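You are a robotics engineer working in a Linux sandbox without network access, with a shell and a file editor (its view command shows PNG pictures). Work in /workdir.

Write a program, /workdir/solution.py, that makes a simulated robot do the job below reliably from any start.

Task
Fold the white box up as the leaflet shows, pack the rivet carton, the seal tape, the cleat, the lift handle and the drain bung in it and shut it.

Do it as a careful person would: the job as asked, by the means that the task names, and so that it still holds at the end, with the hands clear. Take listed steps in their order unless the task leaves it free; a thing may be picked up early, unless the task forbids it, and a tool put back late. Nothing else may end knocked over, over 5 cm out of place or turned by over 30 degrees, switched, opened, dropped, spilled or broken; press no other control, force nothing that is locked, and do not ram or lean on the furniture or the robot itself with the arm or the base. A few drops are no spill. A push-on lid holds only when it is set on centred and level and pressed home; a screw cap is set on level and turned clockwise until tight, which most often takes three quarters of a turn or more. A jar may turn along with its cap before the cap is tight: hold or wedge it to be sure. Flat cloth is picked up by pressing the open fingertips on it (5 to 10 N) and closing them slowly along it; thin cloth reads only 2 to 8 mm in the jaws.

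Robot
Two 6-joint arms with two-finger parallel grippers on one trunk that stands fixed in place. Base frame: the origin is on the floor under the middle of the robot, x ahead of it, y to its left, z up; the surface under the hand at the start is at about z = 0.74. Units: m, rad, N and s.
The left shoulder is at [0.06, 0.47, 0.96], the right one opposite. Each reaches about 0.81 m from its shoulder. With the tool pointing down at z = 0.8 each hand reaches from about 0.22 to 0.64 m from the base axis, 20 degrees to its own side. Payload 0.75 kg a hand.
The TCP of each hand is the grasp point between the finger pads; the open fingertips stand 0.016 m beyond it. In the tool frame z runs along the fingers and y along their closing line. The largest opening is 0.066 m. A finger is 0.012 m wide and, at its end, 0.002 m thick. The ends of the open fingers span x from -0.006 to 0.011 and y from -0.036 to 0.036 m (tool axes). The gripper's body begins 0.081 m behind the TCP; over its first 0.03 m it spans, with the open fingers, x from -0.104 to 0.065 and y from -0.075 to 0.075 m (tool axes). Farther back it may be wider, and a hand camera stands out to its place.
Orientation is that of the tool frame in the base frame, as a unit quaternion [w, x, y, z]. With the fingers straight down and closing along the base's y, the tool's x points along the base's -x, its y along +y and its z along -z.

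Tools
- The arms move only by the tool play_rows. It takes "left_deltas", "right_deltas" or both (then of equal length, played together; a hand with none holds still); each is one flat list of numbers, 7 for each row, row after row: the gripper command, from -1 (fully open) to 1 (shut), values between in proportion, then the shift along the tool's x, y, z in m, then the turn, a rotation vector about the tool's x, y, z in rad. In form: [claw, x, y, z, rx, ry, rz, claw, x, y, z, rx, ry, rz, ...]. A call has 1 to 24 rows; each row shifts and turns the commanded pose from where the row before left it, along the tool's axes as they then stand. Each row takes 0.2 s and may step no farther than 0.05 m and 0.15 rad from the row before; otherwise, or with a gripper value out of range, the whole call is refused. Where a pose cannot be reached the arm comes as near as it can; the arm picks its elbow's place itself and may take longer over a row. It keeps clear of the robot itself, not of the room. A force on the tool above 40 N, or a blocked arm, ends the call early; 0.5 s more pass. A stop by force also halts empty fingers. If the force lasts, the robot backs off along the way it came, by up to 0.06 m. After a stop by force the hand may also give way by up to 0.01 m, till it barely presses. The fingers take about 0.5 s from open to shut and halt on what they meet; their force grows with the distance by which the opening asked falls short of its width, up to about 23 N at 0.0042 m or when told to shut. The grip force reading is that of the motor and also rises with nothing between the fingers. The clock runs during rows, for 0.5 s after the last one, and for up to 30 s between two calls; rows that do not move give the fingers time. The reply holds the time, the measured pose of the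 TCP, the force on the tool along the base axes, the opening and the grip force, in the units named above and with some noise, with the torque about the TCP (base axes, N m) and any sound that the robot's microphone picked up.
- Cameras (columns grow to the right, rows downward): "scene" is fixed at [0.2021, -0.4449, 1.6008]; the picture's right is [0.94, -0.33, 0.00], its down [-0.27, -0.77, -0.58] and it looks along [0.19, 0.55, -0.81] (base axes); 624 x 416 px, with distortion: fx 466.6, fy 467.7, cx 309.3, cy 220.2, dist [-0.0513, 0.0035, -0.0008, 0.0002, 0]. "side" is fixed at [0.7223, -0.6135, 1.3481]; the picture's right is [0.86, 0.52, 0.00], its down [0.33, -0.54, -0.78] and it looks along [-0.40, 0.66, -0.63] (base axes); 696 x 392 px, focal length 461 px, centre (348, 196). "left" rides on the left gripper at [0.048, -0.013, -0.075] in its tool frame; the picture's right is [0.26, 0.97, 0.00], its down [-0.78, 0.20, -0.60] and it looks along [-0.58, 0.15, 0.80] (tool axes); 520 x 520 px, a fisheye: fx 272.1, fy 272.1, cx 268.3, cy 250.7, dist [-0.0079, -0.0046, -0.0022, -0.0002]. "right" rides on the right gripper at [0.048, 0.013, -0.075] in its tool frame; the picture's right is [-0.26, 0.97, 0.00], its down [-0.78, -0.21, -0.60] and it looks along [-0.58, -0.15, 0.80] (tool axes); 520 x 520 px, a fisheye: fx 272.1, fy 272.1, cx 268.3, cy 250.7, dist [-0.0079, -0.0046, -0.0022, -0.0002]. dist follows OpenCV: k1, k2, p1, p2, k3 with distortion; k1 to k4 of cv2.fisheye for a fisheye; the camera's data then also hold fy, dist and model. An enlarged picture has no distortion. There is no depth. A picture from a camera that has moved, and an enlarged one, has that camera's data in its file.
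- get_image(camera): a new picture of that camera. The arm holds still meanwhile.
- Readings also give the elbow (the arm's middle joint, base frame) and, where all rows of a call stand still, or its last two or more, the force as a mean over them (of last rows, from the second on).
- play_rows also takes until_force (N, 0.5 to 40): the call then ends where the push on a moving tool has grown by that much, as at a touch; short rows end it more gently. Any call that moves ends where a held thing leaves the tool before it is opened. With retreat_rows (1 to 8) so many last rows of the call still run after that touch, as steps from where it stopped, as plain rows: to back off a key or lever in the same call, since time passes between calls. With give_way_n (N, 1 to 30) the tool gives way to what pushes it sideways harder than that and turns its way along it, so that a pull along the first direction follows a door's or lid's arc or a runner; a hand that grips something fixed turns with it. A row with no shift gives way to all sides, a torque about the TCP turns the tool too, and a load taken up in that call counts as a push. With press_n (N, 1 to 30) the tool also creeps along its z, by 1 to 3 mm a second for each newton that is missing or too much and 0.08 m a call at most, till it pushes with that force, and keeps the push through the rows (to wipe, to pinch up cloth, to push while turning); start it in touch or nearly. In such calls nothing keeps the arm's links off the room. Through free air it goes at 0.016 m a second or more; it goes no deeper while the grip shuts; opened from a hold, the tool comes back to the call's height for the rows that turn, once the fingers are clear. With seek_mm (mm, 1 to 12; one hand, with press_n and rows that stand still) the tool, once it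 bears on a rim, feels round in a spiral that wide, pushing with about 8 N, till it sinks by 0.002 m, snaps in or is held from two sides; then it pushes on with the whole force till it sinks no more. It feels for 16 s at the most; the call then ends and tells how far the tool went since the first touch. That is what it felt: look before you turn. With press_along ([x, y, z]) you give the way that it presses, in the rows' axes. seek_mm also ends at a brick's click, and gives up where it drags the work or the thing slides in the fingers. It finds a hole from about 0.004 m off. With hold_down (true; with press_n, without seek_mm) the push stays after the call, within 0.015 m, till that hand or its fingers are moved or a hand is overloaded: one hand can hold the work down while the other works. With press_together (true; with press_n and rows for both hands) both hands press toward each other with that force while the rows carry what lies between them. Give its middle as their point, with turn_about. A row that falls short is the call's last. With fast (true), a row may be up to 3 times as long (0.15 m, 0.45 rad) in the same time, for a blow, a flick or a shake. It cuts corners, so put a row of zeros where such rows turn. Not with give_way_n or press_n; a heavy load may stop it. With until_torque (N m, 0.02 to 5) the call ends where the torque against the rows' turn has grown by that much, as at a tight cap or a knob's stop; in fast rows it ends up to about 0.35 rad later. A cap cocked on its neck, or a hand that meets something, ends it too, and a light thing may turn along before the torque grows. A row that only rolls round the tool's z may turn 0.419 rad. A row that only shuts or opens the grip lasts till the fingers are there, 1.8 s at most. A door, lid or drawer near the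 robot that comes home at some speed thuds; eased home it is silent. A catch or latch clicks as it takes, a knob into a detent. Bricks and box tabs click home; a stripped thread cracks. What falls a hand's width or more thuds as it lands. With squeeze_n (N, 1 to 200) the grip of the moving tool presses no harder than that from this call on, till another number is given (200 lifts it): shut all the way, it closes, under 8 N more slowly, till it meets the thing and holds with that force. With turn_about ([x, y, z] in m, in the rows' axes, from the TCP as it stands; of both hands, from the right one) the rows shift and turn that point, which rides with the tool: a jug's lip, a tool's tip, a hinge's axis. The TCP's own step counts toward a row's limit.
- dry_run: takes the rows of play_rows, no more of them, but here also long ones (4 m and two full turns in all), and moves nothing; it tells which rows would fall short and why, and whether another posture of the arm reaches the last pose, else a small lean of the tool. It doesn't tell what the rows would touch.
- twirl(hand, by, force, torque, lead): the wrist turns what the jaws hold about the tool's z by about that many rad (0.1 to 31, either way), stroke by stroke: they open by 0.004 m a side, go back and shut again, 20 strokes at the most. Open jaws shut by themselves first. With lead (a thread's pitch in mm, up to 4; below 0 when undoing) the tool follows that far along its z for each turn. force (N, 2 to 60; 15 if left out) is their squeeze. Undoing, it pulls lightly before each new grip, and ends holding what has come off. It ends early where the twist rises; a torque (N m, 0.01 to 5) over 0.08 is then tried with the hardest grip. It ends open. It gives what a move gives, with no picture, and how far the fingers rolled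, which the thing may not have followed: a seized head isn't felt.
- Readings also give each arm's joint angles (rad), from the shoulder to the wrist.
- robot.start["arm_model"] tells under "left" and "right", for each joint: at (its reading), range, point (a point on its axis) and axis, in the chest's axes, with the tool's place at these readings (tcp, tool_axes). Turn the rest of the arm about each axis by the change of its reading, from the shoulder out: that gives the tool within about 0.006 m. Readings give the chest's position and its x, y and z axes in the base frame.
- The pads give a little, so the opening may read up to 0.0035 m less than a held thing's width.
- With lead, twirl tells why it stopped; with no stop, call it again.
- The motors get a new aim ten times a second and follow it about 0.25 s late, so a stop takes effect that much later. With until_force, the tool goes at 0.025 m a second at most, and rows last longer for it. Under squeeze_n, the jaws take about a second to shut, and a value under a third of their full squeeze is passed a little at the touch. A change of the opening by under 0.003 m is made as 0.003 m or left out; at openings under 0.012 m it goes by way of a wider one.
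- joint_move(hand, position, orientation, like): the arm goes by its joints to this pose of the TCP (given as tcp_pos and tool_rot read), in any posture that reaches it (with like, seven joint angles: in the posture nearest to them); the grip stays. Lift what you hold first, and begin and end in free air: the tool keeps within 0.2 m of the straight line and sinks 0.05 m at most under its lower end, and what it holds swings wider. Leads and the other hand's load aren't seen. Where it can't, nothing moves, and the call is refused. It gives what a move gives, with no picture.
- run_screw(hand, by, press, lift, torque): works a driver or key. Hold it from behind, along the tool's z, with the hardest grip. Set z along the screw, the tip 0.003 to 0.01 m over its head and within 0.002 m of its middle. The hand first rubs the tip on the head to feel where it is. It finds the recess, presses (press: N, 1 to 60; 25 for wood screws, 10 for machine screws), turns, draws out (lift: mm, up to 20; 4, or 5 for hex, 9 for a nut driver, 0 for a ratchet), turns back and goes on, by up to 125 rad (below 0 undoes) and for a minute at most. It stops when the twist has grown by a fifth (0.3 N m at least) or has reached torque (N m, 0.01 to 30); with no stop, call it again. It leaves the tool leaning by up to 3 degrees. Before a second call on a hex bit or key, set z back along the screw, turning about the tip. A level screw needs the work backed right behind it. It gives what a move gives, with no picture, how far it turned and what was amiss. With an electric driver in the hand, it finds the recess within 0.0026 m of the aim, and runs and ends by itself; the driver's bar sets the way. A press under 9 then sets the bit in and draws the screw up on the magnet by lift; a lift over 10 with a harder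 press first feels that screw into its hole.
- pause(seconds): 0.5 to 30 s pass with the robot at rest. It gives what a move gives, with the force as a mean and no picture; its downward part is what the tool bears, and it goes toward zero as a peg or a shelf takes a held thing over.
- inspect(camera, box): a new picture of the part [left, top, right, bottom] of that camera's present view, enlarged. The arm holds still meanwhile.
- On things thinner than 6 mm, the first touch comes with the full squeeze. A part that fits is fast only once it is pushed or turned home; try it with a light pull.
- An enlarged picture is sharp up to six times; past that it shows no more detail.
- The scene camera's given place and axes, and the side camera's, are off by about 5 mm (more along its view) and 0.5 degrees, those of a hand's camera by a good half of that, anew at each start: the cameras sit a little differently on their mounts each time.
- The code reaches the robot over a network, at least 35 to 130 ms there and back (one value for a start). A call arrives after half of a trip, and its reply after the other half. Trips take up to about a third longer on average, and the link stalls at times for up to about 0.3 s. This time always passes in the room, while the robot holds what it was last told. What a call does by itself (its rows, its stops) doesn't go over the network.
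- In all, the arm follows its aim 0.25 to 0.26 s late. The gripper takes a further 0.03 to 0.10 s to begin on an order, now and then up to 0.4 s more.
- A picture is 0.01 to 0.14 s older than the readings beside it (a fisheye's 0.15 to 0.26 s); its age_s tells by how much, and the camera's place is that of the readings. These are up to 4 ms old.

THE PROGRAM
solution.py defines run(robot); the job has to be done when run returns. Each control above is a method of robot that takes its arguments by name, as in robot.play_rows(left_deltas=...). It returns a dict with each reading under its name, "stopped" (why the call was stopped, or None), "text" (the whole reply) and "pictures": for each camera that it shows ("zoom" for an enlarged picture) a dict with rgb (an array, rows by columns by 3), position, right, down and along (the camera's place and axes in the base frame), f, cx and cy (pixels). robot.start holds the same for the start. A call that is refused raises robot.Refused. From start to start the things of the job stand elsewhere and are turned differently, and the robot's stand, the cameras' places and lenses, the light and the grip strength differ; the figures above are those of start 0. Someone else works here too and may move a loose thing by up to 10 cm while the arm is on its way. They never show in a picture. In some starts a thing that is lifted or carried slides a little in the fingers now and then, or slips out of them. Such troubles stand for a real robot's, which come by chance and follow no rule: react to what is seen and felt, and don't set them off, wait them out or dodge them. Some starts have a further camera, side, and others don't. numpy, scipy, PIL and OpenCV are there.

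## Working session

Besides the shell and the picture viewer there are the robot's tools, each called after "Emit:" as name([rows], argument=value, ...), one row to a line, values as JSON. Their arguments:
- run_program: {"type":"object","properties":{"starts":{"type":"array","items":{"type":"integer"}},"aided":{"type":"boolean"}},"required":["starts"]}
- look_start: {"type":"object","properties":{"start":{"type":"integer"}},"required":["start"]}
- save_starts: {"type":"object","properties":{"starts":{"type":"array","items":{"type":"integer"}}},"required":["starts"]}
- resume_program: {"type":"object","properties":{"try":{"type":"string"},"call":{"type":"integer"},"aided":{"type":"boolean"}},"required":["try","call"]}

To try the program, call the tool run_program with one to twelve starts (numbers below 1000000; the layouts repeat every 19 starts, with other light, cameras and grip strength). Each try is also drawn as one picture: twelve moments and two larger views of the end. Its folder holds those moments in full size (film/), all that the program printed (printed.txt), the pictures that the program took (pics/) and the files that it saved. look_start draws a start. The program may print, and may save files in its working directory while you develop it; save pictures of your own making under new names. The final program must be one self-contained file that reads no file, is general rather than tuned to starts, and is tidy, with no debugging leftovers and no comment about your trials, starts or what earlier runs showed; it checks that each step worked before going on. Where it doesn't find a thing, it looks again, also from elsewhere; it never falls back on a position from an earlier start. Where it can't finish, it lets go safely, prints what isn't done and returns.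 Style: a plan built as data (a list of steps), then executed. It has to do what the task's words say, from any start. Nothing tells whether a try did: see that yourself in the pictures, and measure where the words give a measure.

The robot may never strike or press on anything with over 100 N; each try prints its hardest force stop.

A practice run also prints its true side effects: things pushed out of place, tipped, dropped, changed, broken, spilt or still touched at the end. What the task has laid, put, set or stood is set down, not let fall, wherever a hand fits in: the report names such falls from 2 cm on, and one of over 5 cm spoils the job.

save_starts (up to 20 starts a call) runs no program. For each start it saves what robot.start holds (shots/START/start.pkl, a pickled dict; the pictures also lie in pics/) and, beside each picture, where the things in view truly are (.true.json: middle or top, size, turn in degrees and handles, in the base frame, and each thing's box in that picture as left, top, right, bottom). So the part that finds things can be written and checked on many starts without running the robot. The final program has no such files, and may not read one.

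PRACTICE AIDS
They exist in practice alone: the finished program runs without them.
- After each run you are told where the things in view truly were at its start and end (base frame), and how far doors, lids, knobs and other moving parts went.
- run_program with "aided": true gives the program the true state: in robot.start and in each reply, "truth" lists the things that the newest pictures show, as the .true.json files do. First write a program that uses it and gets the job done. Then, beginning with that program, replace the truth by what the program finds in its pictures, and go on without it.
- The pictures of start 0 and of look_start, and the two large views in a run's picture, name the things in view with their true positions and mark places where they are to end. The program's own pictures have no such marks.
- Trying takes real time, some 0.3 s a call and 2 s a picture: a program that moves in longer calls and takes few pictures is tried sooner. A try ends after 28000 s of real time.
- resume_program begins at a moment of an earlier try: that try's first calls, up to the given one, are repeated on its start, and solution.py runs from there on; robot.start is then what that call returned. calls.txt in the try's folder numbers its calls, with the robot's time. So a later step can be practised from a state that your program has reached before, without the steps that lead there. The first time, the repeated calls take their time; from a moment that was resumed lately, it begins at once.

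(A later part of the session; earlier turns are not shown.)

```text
Done: fold the near back ear in
Done: fold the far back ear in
Done: fold the far front ear in
Done: fold the near front ear in
Done: raise the front wall
Done: roll the inner wall over
Done: press the tabs home
Done: lift the lid off the table
Done: fold the far wing
Done: crease the far wing
Done: fold the near wing
Done: crease the near wing
Done: fold the flap
Done: bring the tray near the things
Done: pack the rivet carton
Done: pack the seal tape
Done: pack the cleat
Done: pack the lift handle
Done: pack the drain bung
Done: shut the lid
Done: take the hands away

start 340: the program ran to its end; ended at 862 s after 486 calls; force stops 0; side effects: none; picture: runs/110_start340/film.png
truly, at the start (base frame, m): white box middle [0.331, 0.182, 0.741], turned 34.0 degrees; rivet carton middle [0.511, -0.04, 0.75], turned 90.0 degrees; white box inside top [0.33, 0.183, 0.743], turned 34.0 degrees; seal tape middle [0.504, -0.235, 0.749], turned 27.0 degrees; cleat middle [0.569, -0.125, 0.749], turned 178.0 degrees; lift handle middle [0.417, -0.062, 0.75], turned 60.0 degrees; drain bung middle [0.411, -0.205, 0.75], turned -23.0 degrees; white box front wall middle [0.387, 0.098, 0.741], turned to -0.0 degrees (shut 90.0, open 0.0); white box wall top middle [0.403, 0.074, 0.741], turned to -0.0 degrees (shut 90.0, open 0.0); white box left side middle [0.226, 0.111, 0.741], turned to 0.0 degrees (shut 90.0, open 0.0); white box left front ear middle [0.283, 0.026, 0.741], turned to -0.0 degrees (shut 90.0, open 0.0); white box inner wall middle [0.418, 0.052, 0.741], turned to -0.0 degrees (shut 90.0, open 0.0); white box back wall middle [0.275, 0.266, 0.741], turned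 to -0.0 degrees (shut 90.0, open 0.0); white box right side middle [0.436, 0.252, 0.741], turned to 0.0 degrees (shut 90.0, open 0.0); white box right front ear middle [0.493, 0.167, 0.741], turned to -0.0 degrees (shut 90.0, open 0.0); white box left back ear middle [0.17, 0.195, 0.741], turned to 0.0 degrees (shut 90.0, open 0.0)
truly, at the end (base frame, m): white box middle [0.352, 0.099, 0.741], turned -11.0 degrees; rivet carton middle [0.381, 0.094, 0.753], turned 80.0 degrees; white box inside top [0.353, 0.1, 0.743], turned -11.0 degrees; seal tape middle [0.325, 0.081, 0.752], turned 39.0 degrees; cleat middle [0.288, 0.111, 0.752], turned -100.0 degrees; lift handle middle [0.419, 0.084, 0.753], turned 79.0 degrees; drain bung middle [0.336, 0.132, 0.753], turned 79.0 degrees; lamp rocker middle [0.32, -0.386, 0.759], turned -94.0 degrees; lamp rocker middle [0.32, -0.442, 0.759], turned -88.0 degrees; lamp rocker middle [0.32, -0.33, 0.759], turned -87.0 degrees; horn rocker middle [0.32, -0.498, 0.759], turned -92.0 degrees; power outlet barrel middle [0.405, -0.42, 0.76], turned -90.0 degrees; voltmeter middle [0.405, -0.345, 0.754], turned -86.0 degrees; main switch grip middle [0.405, -0.488, 0.756], turned -96.0 degrees; cube relay middle [0.48, -0.421, 0.758], turned -93.0 degrees; cube relay middle [0.48, -0.355, 0.758], turned -85.0 degrees
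truly, parts that move: white box front wall turns from 90 (shut) to 0 (open) degrees: -0 at the start, -3.4 to 90.7 on the way, 89.4 at the end; white box wall top turns from 90 (shut) to 0 (open) degrees: -0 at the start, -0.1 to 97.3 on the way, 88.3 at the end; white box left side turns from 90 (shut) to 0 (open) degrees: 0 at the start, 0 to 147.8 on the way, 89.3 at the end; white box left front ear turns from 90 (shut) to 0 (open) degrees: -0 at the start, -26.6 to 152.6 on the way, 89.6 at the end; white box inner wall turns from 90 (shut) to 0 (open) degrees: -0 at the start, -0 to 110.1 on the way, 90.8 at the end; white box back wall turns from 90 (shut) to 0 (open) degrees: -0 at the start, -1 to 90.5 on the way, 87.5 at the end; white box right side turns from 90 (shut) to 0 (open) degrees: 0 at the start, 0 to 154.7 on the way, 89.9 at the end; white box right front ear turns from 90 (shut) to 0 (open) degrees: -0 at the start, -49.4 to 153 on the way, 89.6 at the end
Done: find the blank and the things
Done: fold the far side up
Done: fold the near side up
Done: fold the near back ear in
Done: fold the far back ear in
Done: fold the far front ear in
Done: fold the near front ear in
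Done: raise the front wall
Done: roll the inner wall over
Done: press the tabs home
Done: lift the lid off the table
Done: fold the far wing
Done: crease the far wing
Done: fold the near wing
Done: crease the near wing
Done: fold the flap
Done: bring the tray near the things
Done: pack the rivet carton
Done: pack the seal tape
Done: pack the cleat
Done: pack the lift handle
Done: pack the drain bung
Done: shut the lid
Done: take the hands away

start 341: the program ran to its end; ended at 1006 s after 553 calls; force stops 0; side effects: none; picture: runs/110_start341/film.png
truly, at the start (base frame, m): white box middle [0.362, 0.187, 0.741], turned 16.0 degrees; rivet carton middle [0.283, -0.16, 0.75], turned -20.0 degrees; white box inside top [0.362, 0.188, 0.743], turned 16.0 degrees; seal tape middle [0.555, -0.169, 0.749], turned 166.0 degrees; cleat middle [0.403, -0.036, 0.749], turned -156.0 degrees; lift handle middle [0.431, -0.117, 0.75], turned -31.0 degrees; drain bung middle [0.292, -0.063, 0.75], turned 0.0 degrees; white box left front ear middle [0.27, 0.053, 0.741], turned to -0.0 degrees (shut 90.0, open 0.0); lamp rocker middle [0.37, -0.33, 0.759], turned -87.0 degrees; white box left side middle [0.241, 0.151, 0.741], turned to 0.0 degrees (shut 90.0, open 0.0); white box inner wall middle [0.407, 0.036, 0.741], turned to -0.0 degrees (shut 90.0, open 0.0); white box front wall middle [0.391, 0.089, 0.741], turned to -0.0 degrees (shut 90.0, open 0.0); white box wall top middle [0.399, 0.063, 0.741], turned to -0.0 degrees (shut 90.0, open 0.0); voltmeter middle [0.455, -0.345, 0.754], turned -86.0 degrees; lamp rocker middle [0.37, -0.386, 0.759], turned -94.0 degrees; white box left back ear middle [0.213, 0.248, 0.741], turned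 to 0.0 degrees (shut 90.0, open 0.0)
truly, at the end (base frame, m): white box middle [0.343, 0.133, 0.741], turned -2.0 degrees; rivet carton middle [0.374, 0.131, 0.753], turned -91.0 degrees; white box inside top [0.343, 0.134, 0.743], turned -2.0 degrees; seal tape middle [0.32, 0.109, 0.752], turned -168.0 degrees; cleat middle [0.278, 0.13, 0.752], turned -92.0 degrees; lift handle middle [0.41, 0.137, 0.753], turned 88.0 degrees; drain bung middle [0.324, 0.166, 0.753], turned -92.0 degrees; lamp rocker middle [0.37, -0.386, 0.759], turned -94.0 degrees; lamp rocker middle [0.37, -0.442, 0.759], turned -88.0 degrees; lamp rocker middle [0.37, -0.33, 0.759], turned -87.0 degrees; horn rocker middle [0.37, -0.498, 0.759], turned -92.0 degrees; power outlet barrel middle [0.455, -0.42, 0.76], turned -90.0 degrees; voltmeter middle [0.455, -0.345, 0.754], turned -86.0 degrees; main switch grip middle [0.455, -0.488, 0.756], turned -96.0 degrees; white box left back ear middle [0.272, 0.208, 0.766], turned to 89.4 degrees (shut 90.0, open 0.0); white box back wall middle [0.346, 0.21, 0.766], turned to 87.5 degrees (shut 90.0, open 0.0)
truly, parts that move: white box left front ear turns from 90 (shut) to 0 (open) degrees: -0 at the start, -22.4 to 153.6 on the way, 89.6 at the end; white box left side turns from 90 (shut) to 0 (open) degrees: 0 at the start, 0 to 146.3 on the way, 89.7 at the end; white box inner wall turns from 90 (shut) to 0 (open) degrees: -0 at the start, -0 to 110.4 on the way, 91.9 at the end; white box front wall turns from 90 (shut) to 0 (open) degrees: -0 at the start, -2.5 to 90.6 on the way, 89.4 at the end; white box wall top turns from 90 (shut) to 0 (open) degrees: -0 at the start, -0.1 to 97.3 on the way, 87.2 at the end; white box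 left back ear turns from 90 (shut) to 0 (open) degrees: 0 at the start, -22.7 to 154.8 on the way, 89.4 at the end; white box lid flap turns from 90 (shut) to 0 (open) degrees: 0 at the start, -10.4 to 116.7 on the way, 86.2 at the end; white box lid turns from 90 (shut) to 0 (open) degrees: 0 at the start, -7.4 to 93.5 on the way, 93.5 at the end
Done: find the blank and the things
Done: fold the far side up
Done: fold the near side up
Done: fold the near back ear in
Done: fold the far back ear in
Done: fold the far front ear in
Done: fold the near front ear in
Done: raise the front wall
Done: roll the inner wall over
Done: press the tabs home
Done: lift the lid off the table
Done: fold the far wing
Done: crease the far wing
Done: fold the near wing
Done: crease the near wing
Done: fold the flap
Done: bring the tray near the things
Done: pack the rivet carton
Done: pack the seal tape
Done: pack the cleat
Done: pack the lift handle
Done: pack the drain bung
Done: shut the lid
Done: take the hands away

start 343: the program ran to its end; ended at 919 s after 505 calls; force stops 0; side effects: none; picture: runs/110_start343/film.png
truly, at the start (base frame, m): white box middle [0.31, 0.175, 0.741], turned -1.0 degrees; rivet carton middle [0.394, -0.08, 0.75], turned -134.0 degrees; white box inside top [0.31, 0.177, 0.743], turned -1.0 degrees; seal tape middle [0.524, -0.23, 0.749], turned -107.0 degrees; cleat middle [0.368, -0.257, 0.749], turned 150.0 degrees; lift handle middle [0.513, -0.061, 0.75], turned 115.0 degrees; drain bung middle [0.295, -0.109, 0.75], turned 32.0 degrees; white box right side middle [0.436, 0.173, 0.741], turned to 0.0 degrees (shut 90.0, open 0.0); white box right front ear middle [0.434, 0.071, 0.741], turned to -0.0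 degrees (shut 90.0, open 0.0); white box front wall middle [0.308, 0.074, 0.741], turned to -0.0 degrees (shut 90.0, open 0.0); white box wall top middle [0.307, 0.046, 0.741], turned to -0.0 degrees (shut 90.0, open 0.0); white box right back ear middle [0.437, 0.274, 0.741], turned to 0.0 degrees (shut 90.0, open 0.0); white box inner wall middle [0.307, 0.019, 0.741], turned to -0.0 degrees (shut 90.0, open 0.0); lamp rocker middle [0.37, -0.33, 0.759], turned -87.0 degrees; white box back wall middle [0.311, 0.277, 0.741], turned to -0.0 degrees (shut 90.0, open 0.0); voltmeter middle [0.455, -0.345, 0.754], turned -86.0 degrees
truly, at the end (base frame, m): white box middle [0.318, 0.056, 0.741], turned 12.0 degrees; rivet carton middle [0.347, 0.063, 0.753], turned 100.0 degrees; white box inside top [0.318, 0.057, 0.743], turned 12.0 degrees; seal tape middle [0.301, 0.029, 0.752], turned 125.0 degrees; cleat middle [0.254, 0.043, 0.752], turned -78.0 degrees; lift handle middle [0.383, 0.073, 0.753], turned 102.0 degrees; drain bung middle [0.291, 0.081, 0.753], turned 102.0 degrees; lamp rocker middle [0.37, -0.386, 0.759], turned -94.0 degrees; lamp rocker middle [0.37, -0.442, 0.759], turned -88.0 degrees; lamp rocker middle [0.37, -0.33, 0.759], turned -87.0 degrees; horn rocker middle [0.37, -0.498, 0.759], turned -92.0 degrees; power outlet barrel middle [0.455, -0.42, 0.76], turned -90.0 degrees; voltmeter middle [0.455, -0.345, 0.754], turned -86.0 degrees; main switch grip middle [0.455, -0.488, 0.756], turned -96.0 degrees; cube relay middle [0.53, -0.421, 0.758], turned -93.0 degrees; cube relay middle [0.53, -0.355, 0.758], turned -85.0 degrees
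truly, parts that move: white box right side turns from 90 (shut) to 0 (open) degrees: 0 at the start, 0 to 146.9 on the way, 90.2 at the end; white box right front ear turns from 90 (shut) to 0 (open) degrees: -0 at the start, -24.1 to 153.8 on the way, 89.6 at the end; white box front wall turns from 90 (shut) to 0 (open) degrees: -0 at the start, -3.1 to 90.9 on the way, 89.4 at the end; white box wall top turns from 90 (shut) to 0 (open) degrees: -0 at the start, -0.1 to 97.3 on the way, 85.6 at the end; white box right back ear turns from 90 (shut) to 0 (open) degrees: 0 at the start, -24.4 to 151.7 on the way, 89.4 at the end; white box inner wall turns from 90 (shut) to 0 (open) degrees: -0 at the start, -0 to 110.6 on the way, 93.5 at the end; white box back wall turns from 90 (shut) to 0 (open) degrees: -0 at the start, -1 to 90.5 on the way, 87.6 at the end; white box lid flap turns from 90 (shut) to 0 (open) degrees: 0 at the start, -12.4 to 116.9 on the way, 85.2 at the end
Done: find the blank and the things
Done: fold the far side up
Done: fold the near side up
Done: fold the near back ear in
Done: fold the far back ear in
Done: fold the far front ear in
Done: fold the near front ear in
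Done: raise the front wall
Done: roll the inner wall over
Done: press the tabs home
Done: lift the lid off the table
Done: fold the far wing
Done: crease the far wing
Done: fold the near wing
Done: crease the near wing
Done: fold the flap
Done: bring the tray near the things
Done: pack the rivet carton
Done: pack the seal tape
Done: pack the cleat
Done: pack the lift handle
Done: pack the drain bung
Done: shut the lid
Done: take the hands away

start 357: the program ran to its end; ended at 973 s after 527 calls; force stops 0; side effects: none; picture: runs/110_start357/film.png
truly, at the start (base frame, m): white box middle [0.329, 0.251, 0.741], turned 28.0 degrees; rivet carton middle [0.441, -0.058, 0.75], turned -123.0 degrees; white box inside top [0.328, 0.252, 0.743], turned 28.0 degrees; seal tape middle [0.401, -0.154, 0.749], turned -178.0 degrees; cleat middle [0.583, -0.077, 0.749], turned 124.0 degrees; lift handle middle [0.279, -0.141, 0.75], turned -32.0 degrees; drain bung middle [0.281, -0.037, 0.75], turned 15.0 degrees; white box front wall middle [0.376, 0.161, 0.741], turned to -0.0 degrees (shut 90.0, open 0.0); lamp rocker middle [0.32, -0.28, 0.759], turned -87.0 degrees; white box wall top middle [0.389, 0.136, 0.741], turned to -0.0 degrees (shut 90.0, open 0.0); white box left front ear middle [0.265, 0.101, 0.741], turned to -0.0 degrees (shut 90.0, open 0.0); white box inner wall middle [0.401, 0.112, 0.741], turned to -0.0 degrees (shut 90.0, open 0.0); voltmeter middle [0.405, -0.295, 0.754], turned -86.0 degrees; white box right front ear middle [0.488, 0.219, 0.741], turned to -0.0 degrees (shut 90.0, open 0.0); white box right side middle [0.44, 0.309, 0.741], turned to 0.0 degrees (shut 90.0, open 0.0); leaflet middle [0.617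, 0.235, 0.873], turned -85.0 degrees
truly, at the end (base frame, m): white box middle [0.346, 0.103, 0.741], turned -11.0 degrees; rivet carton middle [0.375, 0.094, 0.753], turned -101.0 degrees; white box inside top [0.347, 0.104, 0.743], turned -11.0 degrees; cleat middle [0.284, 0.116, 0.752], turned 79.0 degrees; lift handle middle [0.411, 0.092, 0.753], turned -101.0 degrees; drain bung middle [0.328, 0.138, 0.753], turned 79.0 degrees; lamp rocker middle [0.32, -0.392, 0.759], turned -88.0 degrees; horn rocker middle [0.32, -0.448, 0.759], turned -92.0 degrees; lamp rocker middle [0.32, -0.336, 0.759], turned -94.0 degrees; lamp rocker middle [0.32, -0.28, 0.759], turned -87.0 degrees; power outlet barrel middle [0.405, -0.37, 0.76], turned -90.0 degrees; main switch grip middle [0.405, -0.438, 0.756], turned -96.0 degrees; voltmeter middle [0.405, -0.295, 0.754], turned -86.0 degrees; cube relay middle [0.48, -0.371, 0.758], turned -93.0 degrees; cube relay middle [0.48, -0.305, 0.758], turned -85.0 degrees; white box back wall middle [0.361, 0.179, 0.766], turned to 87.5 degrees (shut 90.0, open 0.0)
truly, parts that move: white box front wall turns from 90 (shut) to 0 (open) degrees: -0 at the start, -2.5 to 90.5 on the way, 89.4 at the end; white box wall top turns from 90 (shut) to 0 (open) degrees: -0 at the start, -0.1 to 97.4 on the way, 87.6 at the end; white box left front ear turns from 90 (shut) to 0 (open) degrees: -0 at the start, -32.4 to 153.9 on the way, 89.6 at the end; white box inner wall turns from 90 (shut) to 0 (open) degrees: -0 at the start, -0 to 110.6 on the way, 91.6 at the end; white box right front ear turns from 90 (shut) to 0 (open) degrees: -0 at the start, -39.4 to 155 on the way, 89.6 at the end; white box right side turns from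 90 (shut) to 0 (open) degrees: 0 at the start, 0 to 151.7 on the way, 90 at the end; white box lid turns from 90 (shut) to 0 (open) degrees: -0 at the start, -8.1 to 93.7 on the way, 93.7 at the end; white box back wall turns from 90 (shut) to 0 (open) degrees: -0 at the start, -1.1 to 90.5 on the way, 87.5 at the end
Done: find the blank and the things
Done: fold the far side up
Done: fold the near side up
Done: fold the near back ear in
Done: fold the far back ear in
Done: fold the far front ear in
Done: fold the near front ear in
Done: raise the front wall
Done: roll the inner wall over
Done: press the tabs home
Done: lift the lid off the table
Done: fold the far wing
Done: crease the far wing
Done: fold the near wing
Done: crease the near wing
Done: fold the flap
Done: bring the tray near the things
Done: pack the rivet carton
Done: pack the seal tape
Done: pack the cleat
Done: pack the lift handle
Done: pack the drain bung
Done: shut the lid
Done: take the hands away
```

View /workdir/runs/110_start333/film.png

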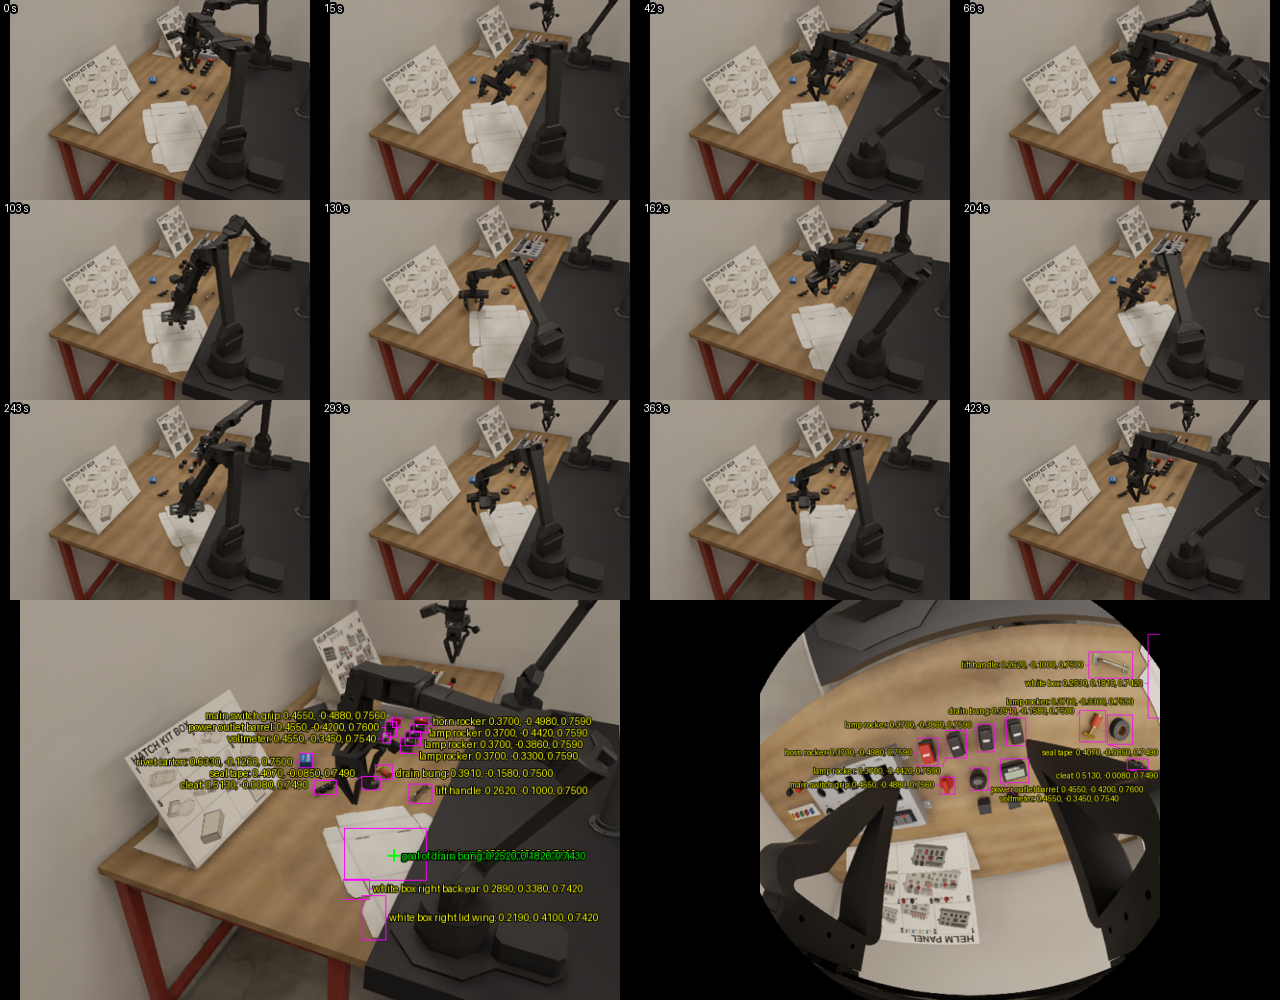

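```bash
cd /workdir; ls dev; bash dev/f.sh job fold_side; sed -n 1180,1245p solution.py; sed -n 1283,1292p solution.py
```

```text
all.py
base.py
body.py
body0.py
cal0.py
devtools.py
dry.py
dryall.sh
e1.py
e10.py
e11.py
e12.py
e13.py
e14.py
e15.py
e15_works.py
e16.py
e2.py
e3.py
e4.py
e5.py
e6.py
e7.py
e8.py
e9.py
ed.py
evs.py
evsight.py
evt.py
evw.py
f.sh
final.py
fing0.py
fing1.py
flatfit.py
geo0.py
inside.py
job.py
job_old.py
kin0.py
load.py
mk.py
mont.py
moved.py
moves.py
o.sh
off.py
p.sh
packing.py
parts.txt
poses.py
q0.py
rect0.py
rewatch.py
rig.py
sag0.py
sag1.py
sag2.py
sag3.py
simple.py
t.sh
t_top.py
t_vis.py
tail.py
things.py
tips.py
tscan.py
vision.py
vt.py
world.py
x1.py
x2.py
x3.py
x4.py
    def fold_side(self, s):
        if self.box[SIDES[s]] < 3:
            self.start_side(s)
        if self.box[SIDES[s]] < 14:
            self.wedge_side(s)
        if self.box[SIDES[s]] < 82:
            self.raise_side(s)
# ---------------------------------------------------------------- the hands' moves, in the box's own axes
SIDES = {-1: "near", 1: "far"}
CARRY = 0.085


def lean(degrees, heading):
    """The fingers' direction: down, and leaning so far towards that heading (degrees)."""
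    a, b = np.radians([degrees, heading])
    return np.array([np.sin(a) * np.cos(b), np.sin(a) * np.sin(b), -np.cos(a)])


def level(heading):
    return lean(90, heading)


def polar(radius, degrees):
    return radius * np.array([np.cos(np.radians(degrees)), np.sin(np.radians(degrees))])


def at(box, place, z, camera, gap, push=(0, 0, 0), finger=None):
    """A goal in the box's axes (mm); with finger, the place is that of the fingertip lying towards that heading."""
    turn, r = rz(box.yaw), aim(z, x=level(camera) if np.isscalar(camera) else camera)
    p = np.array(place, float)
    if finger is not None:
        p -= np.sign(r[:, 1] @ level(finger)) * gap / 2 * r[:, 1]
    return Goal([*box.t[:2, 3], TABLE] + turn @ p / 1000, turn @ r, gap / 1000, turn @ push)


def resting(goal, force):
    """The goal raised so that the fingertips' lowest corner is at its height, pressing down."""
    drop = 0.0055 * abs(goal.r[2, 0]) + (goal.gap / 2 + 0.002) * abs(goal.r[2, 1])
    return goal.but(UP * drop, push=-UP * force)


def pin(box, u, v, tilt, heading, force=10, gap=50, camera=180):
    """Both fingertips press the board to the table."""
    return resting(at(box, (u, v, 3), lean(tilt, heading), heading + camera, gap), force)


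def ear_pinch(box, s, u=105.2, v=-130.5, gap=36, force=5):
    """The jaws across the end of a flat front ear, the inner finger at u, in the slit beside it."""
    return at(box, (s * (u + gap / 2), v, 0 if force else 1), -UP, 90, gap, -force * UP)


def ear_roll(box, s, angles, force=5):
    """The pinched ear turns its side up. The inner finger leans on the table, which adds to the squeeze."""
    return [swung(box, SIDES[s], ear_pinch(box, s), a).but(gap=0.028, push=rz(box.yaw) @ [-0.4 * s, 0, -1] * force)
            for a in angles]


def side_wedge(box, s, angle, clear=0, inward=0, upward=0):
    """The outer finger, slanted, reaches under a side that is barely off the table and carries its edge to angle."""
    u, up = polar(49.5, angle) - polar(49.5, max(box[SIDES[s]], 0))[1] * np.array([0.32, 1])
    return at(box, (s * (101.5 + u + clear), -62, up), lean(18, 90 + 90 * s), -90, 60, (-s * inward, 0, upward), 90 - 90 * s)


def side_push(box, s, angle, clear=0):
    """The outer finger of the open hand behind a side that stands at angle."""
    if angle < 85:
        out, up = polar(np.interp(angle, [20, 50, 85], [44, 42, 48]) + clear, angle) + [1.5, -12]
    else:
        out, up = polar(38 + 2 * s, angle) + polar(1.5 + clear, angle - 90)
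    return at(box, (s * (101.5 + out), -10, max(1.5 + up, 5)), -UP, -90, 60, finger=90 - 90 * s)


def swung(box, name, goal, degrees):
def front_pins(box):
    """Ways for the right hand to hold the blank down by its flat front."""
    return [pin(box, -10, -100, 38, 80, 16), pin(box, -50, -165, 38, 85, 14), pin(box, 70, -165, 32, 80, 14, 0, 90)]


def side_hands(box, s):
    """Where the hands go while a side is pushed over."""
    return {"left": [side_push(box, s, 19, 10), side_push(box, s, 150)], "right": front_pins(box)[0]}
```

```bash
cd /workdir; bash dev/f.sh job start_side wedge_side raise_side; sed -n 975,1179p solution.py
```

```text
    def start_side(self, s):
        """Pinch the side's front ear by its edges and roll it up, so that the side stays off the table."""
        rig, name = self.rig, SIDES[s]
        self.make_room(lambda box: [{"left": [ear_pinch(box, s, 105, -166, 50, 0)] + ear_roll(box, s, (25, 48))},
                                    side_hands(box, s)], rising=name)
        self.park("right")
        self.go("left", ear_pinch(self.box, s, 105, -166, 50, 0), 0.014)
        self.watch("left")
        box, slit = self.box, (102.3, 103.4, 101.2)[self.attempt % 3]
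        rig.move(speed=0.03, left=ear_pinch(box, s, 105, -164, 50, 0))
        rig.creep("left", [ear_pinch(box, s, slit, v, 50, 0) for v in (-158, -153, -149, -145, -141, -136, -130)])
        rig.move(speed=0.03, left=ear_pinch(box, s, slit, -129.5, 50))
        show("notch", "left")
        rig.move(speed=0.06, rest=3, left=[ear_pinch(box, s, 104).but(gap=0.028)] * 2 + ear_roll(box, s, [5], 8)
                 + ear_roll(box, s, (12, 24, 36, 48), 17))
        show("roll", "left"), peek(r=0, cams=["left"])
        rig.move(speed=0.06, rest=1, left=ear_roll(box, s, [38], 10) + ear_roll(box, s, [28])
                 + [ear_roll(box, s, [22])[0].but(gap=0.048)])
        self.box[name] = 20
        self.go("left", side_push(self.box, s, 20, 20), 0.05)
        self.watch("left", shift=0.045, loose={name: (0, 40)})
        require(self.box[name] > 1, "the side did not come off the table")
    def wedge_side(self, s):
        """Bend the side up far enough for an upright finger to push it."""
        rig, name, start = self.rig, SIDES[s], self.box[SIDES[s]]
        self.make_room(lambda box: [{"left": [side_wedge(box, s, start, 8), side_wedge(box, s, 50)], "right": front_pins(box)[0]}])
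        box = self.box
        self.press(left=side_wedge(box, s, start, 8, 0, -2), right=front_pins(box)[0])
        rig.move(speed=0.03, rest=3, left=[side_wedge(box, s, start, 0, 9, -2)]
                 + [side_wedge(box, s, a, 0, 10, 4) for a in np.linspace(start, 52, 5)])
        show("wedge"), peek(r=0, cams=["left"])
        rig.move(left=[side_wedge(box, s, 25), side_wedge(box, s, 25, 25)])
        self.box[name] = 22
        self.lift("left")
        self.watch("left", shift=0.025, loose={name: (0, 40)})
        require(self.box[name] > 12, "the side did not bend up")
    def raise_side(self, s):
        """Push the side over, well past upright, so that it springs back to upright."""
        rig, name, start = self.rig, SIDES[s], min(self.box[SIDES[s]], 80)
        self.make_room(lambda box: [side_hands(box, s)], rising=name)
        self.go("left", side_push(self.box, s, start, 12), 0.04)
        self.hold(front_pins(self.box)[0])
        rig.move(speed=0.07, left=[side_push(self.box, s, start, 12)]
                 + [side_push(self.box, s, a) for a in np.linspace(start, 155, 10)])
        for angle in range(159, 176, 4):
            u, _, z = self.local("left")
            if np.degrees(np.arctan2(z - 3.3, abs(u) - 68.5)) < 147:
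                rig.move(rest=2, left=side_push(self.box, s, angle))
        rig.wait(2)
        show("over", "left"), peek()
        rig.move(speed=0.08, left=[side_push(self.box, s, a, 4) for a in (125, 105, 86)] + [side_push(self.box, s, 70, 10)])
        self.box[name] = 87
        self.lift("left", by=0.07)
        self.watch("left", loose={name: (10, 120), ear_name(s, -1): (-50, 10), ear_name(s, 1): (-50, 10)})
        require(self.box[name] > 80, "the side does not stay up")
class Rig:
    """The robot with its calibration: takes true fingertip goals, gives true poses and pictures."""

    def __init__(self, robot):
        self.robot, self.reply = robot, robot.start
        self.cal, self.ground = Calibration(robot.start), Ground()
        self.lenses = {name: Camera(pic) for name, pic in robot.start["pictures"].items()}
        self.aims, self.goal, self.slide = {}, {}, {}
        self.clicks, self.lost_at = 0, None
        self.trim = {h: np.zeros(3) for h in HANDS}
        for h in HANDS:
            q = self.joints(h)
            self.aims[h], self.goal[h], self.slide[h] = fk(h, q - sag(h, q)), self.here(h), np.zeros(6)
            if np.linalg.norm(rotv(DOWN @ self.aims[h][:3, :3])) < 0.03:
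                self.aims[h][:3, :3] = DOWN

    def joints(self, hand):
        return ik(hand, read_pose(self.reply, hand))

    def tip(self, hand):
        return self.cal.tool(hand, self.joints(hand)) @ TIP

    def gap(self, hand):
        return self.reply[hand + "_grip_width"]

    def here(self, hand):
        t = self.tip(hand)
        return Goal(t[:3, 3], t[:3, :3], self.goal[hand].gap if hand in self.goal else self.gap(hand))

    def miss(self, hand):
        return self.goal[hand].p - self.tip(hand)[:3, 3]

    def joints_for(self, hand, goal):
        return self.cal.joints(hand, pose(goal.p, goal.r) @ inv(TIP))

    def rooms(self, **goals):
        arms = {h: (self.joints_for(h, g), OPEN if g.gap is None else g.gap) for h, g in goals.items()}
        out = rooms(self.ground, arms)
        for h, goal in goals.items():
            if out[h + " joints"] < -0.015:
                out[h + " joints"] -= np.linalg.norm((self.cal.tool(h, arms[h][0]) @ TIP)[:3, 3] - goal.p)
        return out

    def room(self, **paths):
        """The least spare room while the hands go through these goals together."""
        paths = {h: p if isinstance(p, list) else [p] for h, p in paths.items()}
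        for h, path in paths.items():
            if np.abs(np.diff([self.joints_for(h, g) for g in path], axis=0)).max(initial=0) > 3:
                return -0.05
        return min(min(self.rooms(**{h: p[min(k, len(p) - 1)] for h, p in paths.items()}).values())
                   for k in range(max(map(len, paths.values()))))

    def row(self, hand, goal, last_q):
        """One row towards a goal, allowing for the joints' sag, friction and give."""
        q = self.joints_for(hand, goal.but(self.trim[hand]))
        self.slide[hand] = np.clip(self.slide[hand] + (q - last_q) / 0.003, -1, 1)
        load = COMPLIANCE * (goal.push @ jacobian(hand, q)[:3])
        step = inv(self.aims[hand]) @ fk(hand, q - sag(hand, q) + FRICTION * self.slide[hand] + load)
        shift, turn = step[:3, 3], rotv(step[:3, :3])
        shift, turn = shift / max(1, np.linalg.norm(shift) / 0.049), turn / max(1, np.linalg.norm(turn) / 0.149)
        self.aims[hand] = self.aims[hand] @ pose(shift, rotm(turn))
        return [float(np.clip(1 - 2 * goal.gap / OPEN, -1, 1)), *shift.tolist(), *turn.tolist()], q

    def move(self, speed=0.1, rest=0, trims=None, squeeze=200, **paths):
        """Lead the hands through their goals together."""
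        todo = self.stations({h: p if isinstance(p, list) else [p] for h, p in paths.items()}, speed)
        todo += todo[-1:] * rest
        q = {h: self.joints_for(h, self.goal[h].but(self.trim[h])) for h in paths}
        for h in paths:
            angles = np.array([q[h]] + [self.joints_for(h, station[h]) for station in todo])
            if np.abs(np.diff(angles, axis=0)).max() > 2:
                raise Trouble(f"the {h} wrist cannot turn that far")
        self.guard(todo)
        self.trim.update(trims or {})
        while todo:
            rows, done = {h + "_deltas": [] for h in paths}, min(len(todo), 24)
            for station, h in itertools.product(todo[:done], paths):
                row, q[h] = self.row(h, station[h], q[h])
                rows[h + "_deltas"] += row
            self.reply = self.robot.play_rows(squeeze_n=squeeze, **rows)
            self.clicks += self.reply["text"].count("click")
            stop = self.reply["stopped"] or "out of reach" in self.reply["text"] and "a hand could not reach"
            if stop:
                self.aims = {h: fk(h, self.joints(h) - sag(h, self.joints(h))) for h in HANDS}
                self.goal.update({h: self.here(h) for h in paths})
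                if "left the tool" not in stop:
                    raise Trouble(stop)
                self.lost_at = self.goal[next(iter(paths))].p
                done = int(re.search(r"row (\d+)|$", stop).group(1) or done)
            self.goal.update(todo[done - 1])
            todo = todo[done:]

    def past_deck(self, hand, goal):
        """The goal, moved ahead as far as it takes to clear the robot's deck."""
        return goal.but([max(-self.rooms(**{hand: goal})[hand + " deck"], 0), 0, 0])

    def way(self, hand, a, b):
        """Goals from a to b along which the joints turn evenly, and the height changes evenly."""
        qa, qb = self.joints_for(hand, a), self.joints_for(hand, b)
        n = 1 + int(max(np.linalg.norm(b.p - a.p) / 0.033, np.linalg.norm((qb - qa)[3:]) / 0.12))
        tips = [self.cal.tool(hand, qa + (qb - qa) * k / n) @ TIP for k in range(1, n)]
        return [Goal([*t[:2, 3], z], t[:3, :3], b.gap) for t, z in zip(tips, np.linspace(a.p[2], b.p[2], n + 1)[1:])] + [b]

    def detour(self, hand, a, b):
        """The way for a hand with a load, bowed towards the robot till both clear what stands on the table."""
        way, load = self.way(hand, a, b), np.array([[*rz(k * np.pi / 6) @ [0.06, 0, -0.015], 0] for k in range(12)])

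        def bowed(by):
            return [self.past_deck(hand, g.but([-by * np.sin(np.pi * k / len(way)), 0, 0])) for k, g in enumerate(way[:-1], 1)]

        def cost(by):
            return 0.02 * by - sum(min(0, self.room(**{hand: g}), self.ground.room(load + [*g.p, 0])) for g in bowed(by))

        return bowed(min(np.linspace(0, 0.5, 8) * np.linalg.norm(b.p - a.p), key=cost)) + [b]

    def travel(self, hand, goal, clear, below=0.0, squeeze=200):
        """Go up, over what is in the way (the balls clear, by below more) and down to a goal in free air."""
        start, other = self.goal[hand].but(push=(0, 0, 0)), OTHER[hand]
        best = (-1, None)
        for height in TABLE + below + np.array([0.05, 0.09, 0.13, 0.18, 0.24]):
            a, b = (self.past_deck(hand, g.but(UP * max(height - g.p[2], 0))) for g in (start, goal))
            way = self.way(hand, a, b)
            room = min(self.room(**{hand: way[::2], other: self.goal[other]}), min(
                min(apart(body(hand, self.joints_for(hand, g), OPEN), clear) - 0.025, g.p[2] - TABLE - 0.03) - below
                for g in way[::2]))
            if room > best[0] + 0.002:
                best = room, [a] + way + [goal]
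            if room > 0.004:
                break
        self.move(speed=0.2, rest=1, squeeze=squeeze, **{hand: best[1]})
        self.learn_trim(hand)

    def settle(self, hand, within=0.001, axes=(1, 1, 1), tries=4, squeeze=200):
        """Trim the aim till the free fingertips are at their goal."""
        for _ in range(tries):
            miss = self.miss(hand) * axes
            if np.linalg.norm(miss) < within:
                return
            self.move(trims={hand: np.clip(self.trim[hand] + 0.7 * miss, -0.02, 0.02)}, squeeze=squeeze,
                      **{hand: self.goal[hand]})

    def learn_trim(self, hand):
        self.trim[hand] = self.trim[hand] + 0.4 * self.miss(hand)

    def learn_fingers(self, hand):
        """The fingertips rest on a surface of known height: that tells how long the fingers truly are."""
        if self.reply[hand + "_ft_force"][2] > 5:
            self.cal.fingers[hand][2, 3] += np.clip(self.miss(hand)[2], -0.004, 0.002) / self.goal[hand].r[2, 2]

    def creep(self, hand, goals):
        """Go through goals in a row, trimming the aim at each, while the joints keep sliding one way."""
        for k, goal in enumerate(goals):
            self.move(speed=0.03, trims={hand: self.trim[hand] + 0.5 * (k > 0) * self.miss(hand)}, **{hand: goal})

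    def look(self, name, at=None, radius=None):
        """A calibrated picture, enlarged to a ball round a point if one is given."""
        q, lens = self.joints(name) if name in HANDS else None, self.lenses[name]
        t = self.cal.camera(name, q, lens.t)
        if at is None:
            pic = self.robot.get_image(camera=name)["pictures"][name]
        else:
            size = np.array(lens.rgb.shape[1::-1])
            u = np.clip(lens.lens((at - t[:3, 3]) @ t[:3, :3]), 10, size - 10)
            k = lens.f[0] * radius / np.linalg.norm(at - t[:3, 3])
            part = np.r_[np.maximum(u - k, 0), np.minimum(u + k, size)]
            pic = self.robot.inspect(camera=name, box=[int(v) for v in part])["pictures"]["zoom"]
        return self.place(View(pic, name, q))

    def place(self, view):
        view.t, view.mount = self.cal.camera(view.name, view.q, self.lenses[view.name].t), self.cal.mount.get(view.name)
        return view

    def roomiest(self, options, enough=0.005):
        """The first of the options (paths by hand) that has room enough, else the one with most."""
        best = (-1, None)
        for paths in options:
            best = max(best, (self.room(**paths), paths), key=first)
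            if best[0] > enough:
                break
        return best[1]

    def wait(self, seconds):
        for _ in range(int(np.ceil(seconds / 30))):
            self.reply = self.robot.pause(seconds=max(float(seconds / np.ceil(seconds / 30)), 0.5))

    def stations(self, paths, speed):
        """The hands' goals row by row; a hand whose list is shorter waits at its last."""
        out = [{h: self.goal[h] for h in paths}]
        for k in range(max(map(len, paths.values()))):
            ends = {h: path[min(k, len(path) - 1)] for h, path in paths.items()}
            legs = {h: (out[-1][h], g.but(gap=out[-1][h].gap if g.gap is None else g.gap)) for h, g in ends.items()}
            n = int(np.ceil(max(max(np.linalg.norm(b.p - a.p) / (0.2 * speed), np.linalg.norm(b.push - a.push) / 6,
                                    np.linalg.norm(rotv(a.r.T @ b.r)) / 0.13, 1) for a, b in legs.values())))
            out += [{h: a.towards(b, j / n) for h, (a, b) in legs.items()} for j in range(1, n + 1)]
        return out[1:]

    def guard(self, stations):
        """Refuse a move that would lead into the table, the deck or the other arm."""
        now = self.rooms(**self.goal)
        for station in stations[::-2]:
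            for kind, room in self.rooms(**self.goal | station).items():
                if room < min(TOUCHING.get(kind.split()[-1], -1), now[kind] - 0.002):
                    raise Trouble(f"no room ({kind})")
```

```bash
cd /workdir; cut -c1-110 runs/110_start333/calls.txt | sed -n 38,110p; ls runs/110_start333/pics | grep png | tr '\n' ' '
```

```text
38 74.6 s play_rows
39 74.7 s get_image
40 76.8 s play_rows
41 95.4 s play_rows
42 97.2 s play_rows
43 98.0 s play_rows
44 98.9 s play_rows
45 103.4 s play_rows
46 104.2 s play_rows
47 105.0 s play_rows
48 106.2 s play_rows
49 107.8 s play_rows
50 110.0 s play_rows
51 110.1 s inspect
52 110.2 s get_image
53 110.3 s get_image
54 110.5 s inspect
55 116.8 s play_rows
56 121.2 s play_rows
57 121.3 s inspect
58 121.4 s get_image
59 121.5 s inspect
60 123.0 s play_rows
61 124.0 s play_rows
62 124.8 s play_rows
63 125.6 s play_rows
64 126.5 s play_rows
65 127.3 s play_rows
66 128.1 s play_rows
67 128.9 s play_rows
68 129.7 s play_rows
69 132.6 s play_rows
70 134.2 s play_rows
71 136.1 s play_rows
72 141.5 s play_rows
73 147.0 s play_rows
74 147.1 s inspect
75 147.2 s get_image
76 147.3 s inspect
77 151.1 s play_rows
78 156.3 s play_rows
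79 158.4 s play_rows
80 158.5 s get_image
81 161.9 s play_rows
82 162.0 s get_image
83 162.1 s inspect
84 162.3 s get_image
85 162.4 s get_image
86 162.5 s inspect
87 170.6 s play_rows
88 172.0 s play_rows
89 172.9 s play_rows
90 175.5 s play_rows
91 176.3 s play_rows
92 177.1 s play_rows
93 178.1 s play_rows
94 179.8 s play_rows
95 181.8 s play_rows
96 181.9 s inspect
97 182.0 s get_image
98 182.1 s get_image
99 182.2 s inspect
100 188.2 s play_rows
101 192.7 s play_rows
102 192.8 s inspect
103 192.9 s get_image
104 193.0 s inspect
105 194.4 s play_rows
106 195.4 s play_rows
107 196.2 s play_rows
108 197.1 s play_rows
109 197.9 s play_rows
110 198.7 s play_rows
000_left.png 000_right.png 000_scene.png 000_side.png 002_scene.png 003_side.png 005_left.png 008_left.png 010_left.png 013_left.png 016_left.png 020_left.png 022_left.png 026_right.png 029_right.png 031_right.png 034_right.png 038_right.png 040_right.png 044_right.png 047_right.png 049_right.png 064_zoom.png 065_right.png 066_left.png 067_zoom.png 071_zoom.png 072_left.png 073_zoom.png 091_zoom.png 092_left.png 093_zoom.png 098_left.png 101_right.png 102_zoom.png 103_right.png 104_left.png 105_zoom.png 117_zoom.png 118_right.png 119_left.png 120_zoom.png 124_zoom.png 125_left.png 126_zoom.png 144_zoom.png 145_left.png 146_zoom.png 151_left.png 153_right.png 154_zoom.png 155_right.png 156_left.png 157_zoom.png 169_zoom.png 170_right.png 171_left.png 172_zoom.png 176_zoom.png 177_left.png 178_zoom.png 196_zoom.png 197_left.png 198_zoom.png 202_left.png 204_right.png 205_zoom.png 206_right.png 207_left.png 208_zoom.png 220_zoom.png 221_right.png 222_left.png 223_zoom.png 226_zoom.png 227_left.png 228_zoom.png 244_zoom.png 245_left.png 246_zoom.png 250_left.png 252_right.png 253_zoom.png 254_right.png 255_left.png 256_zoom.png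 260_zoom.png 261_left.png 262_zoom.png 278_zoom.png 279_left.png 280_zoom.png 
```

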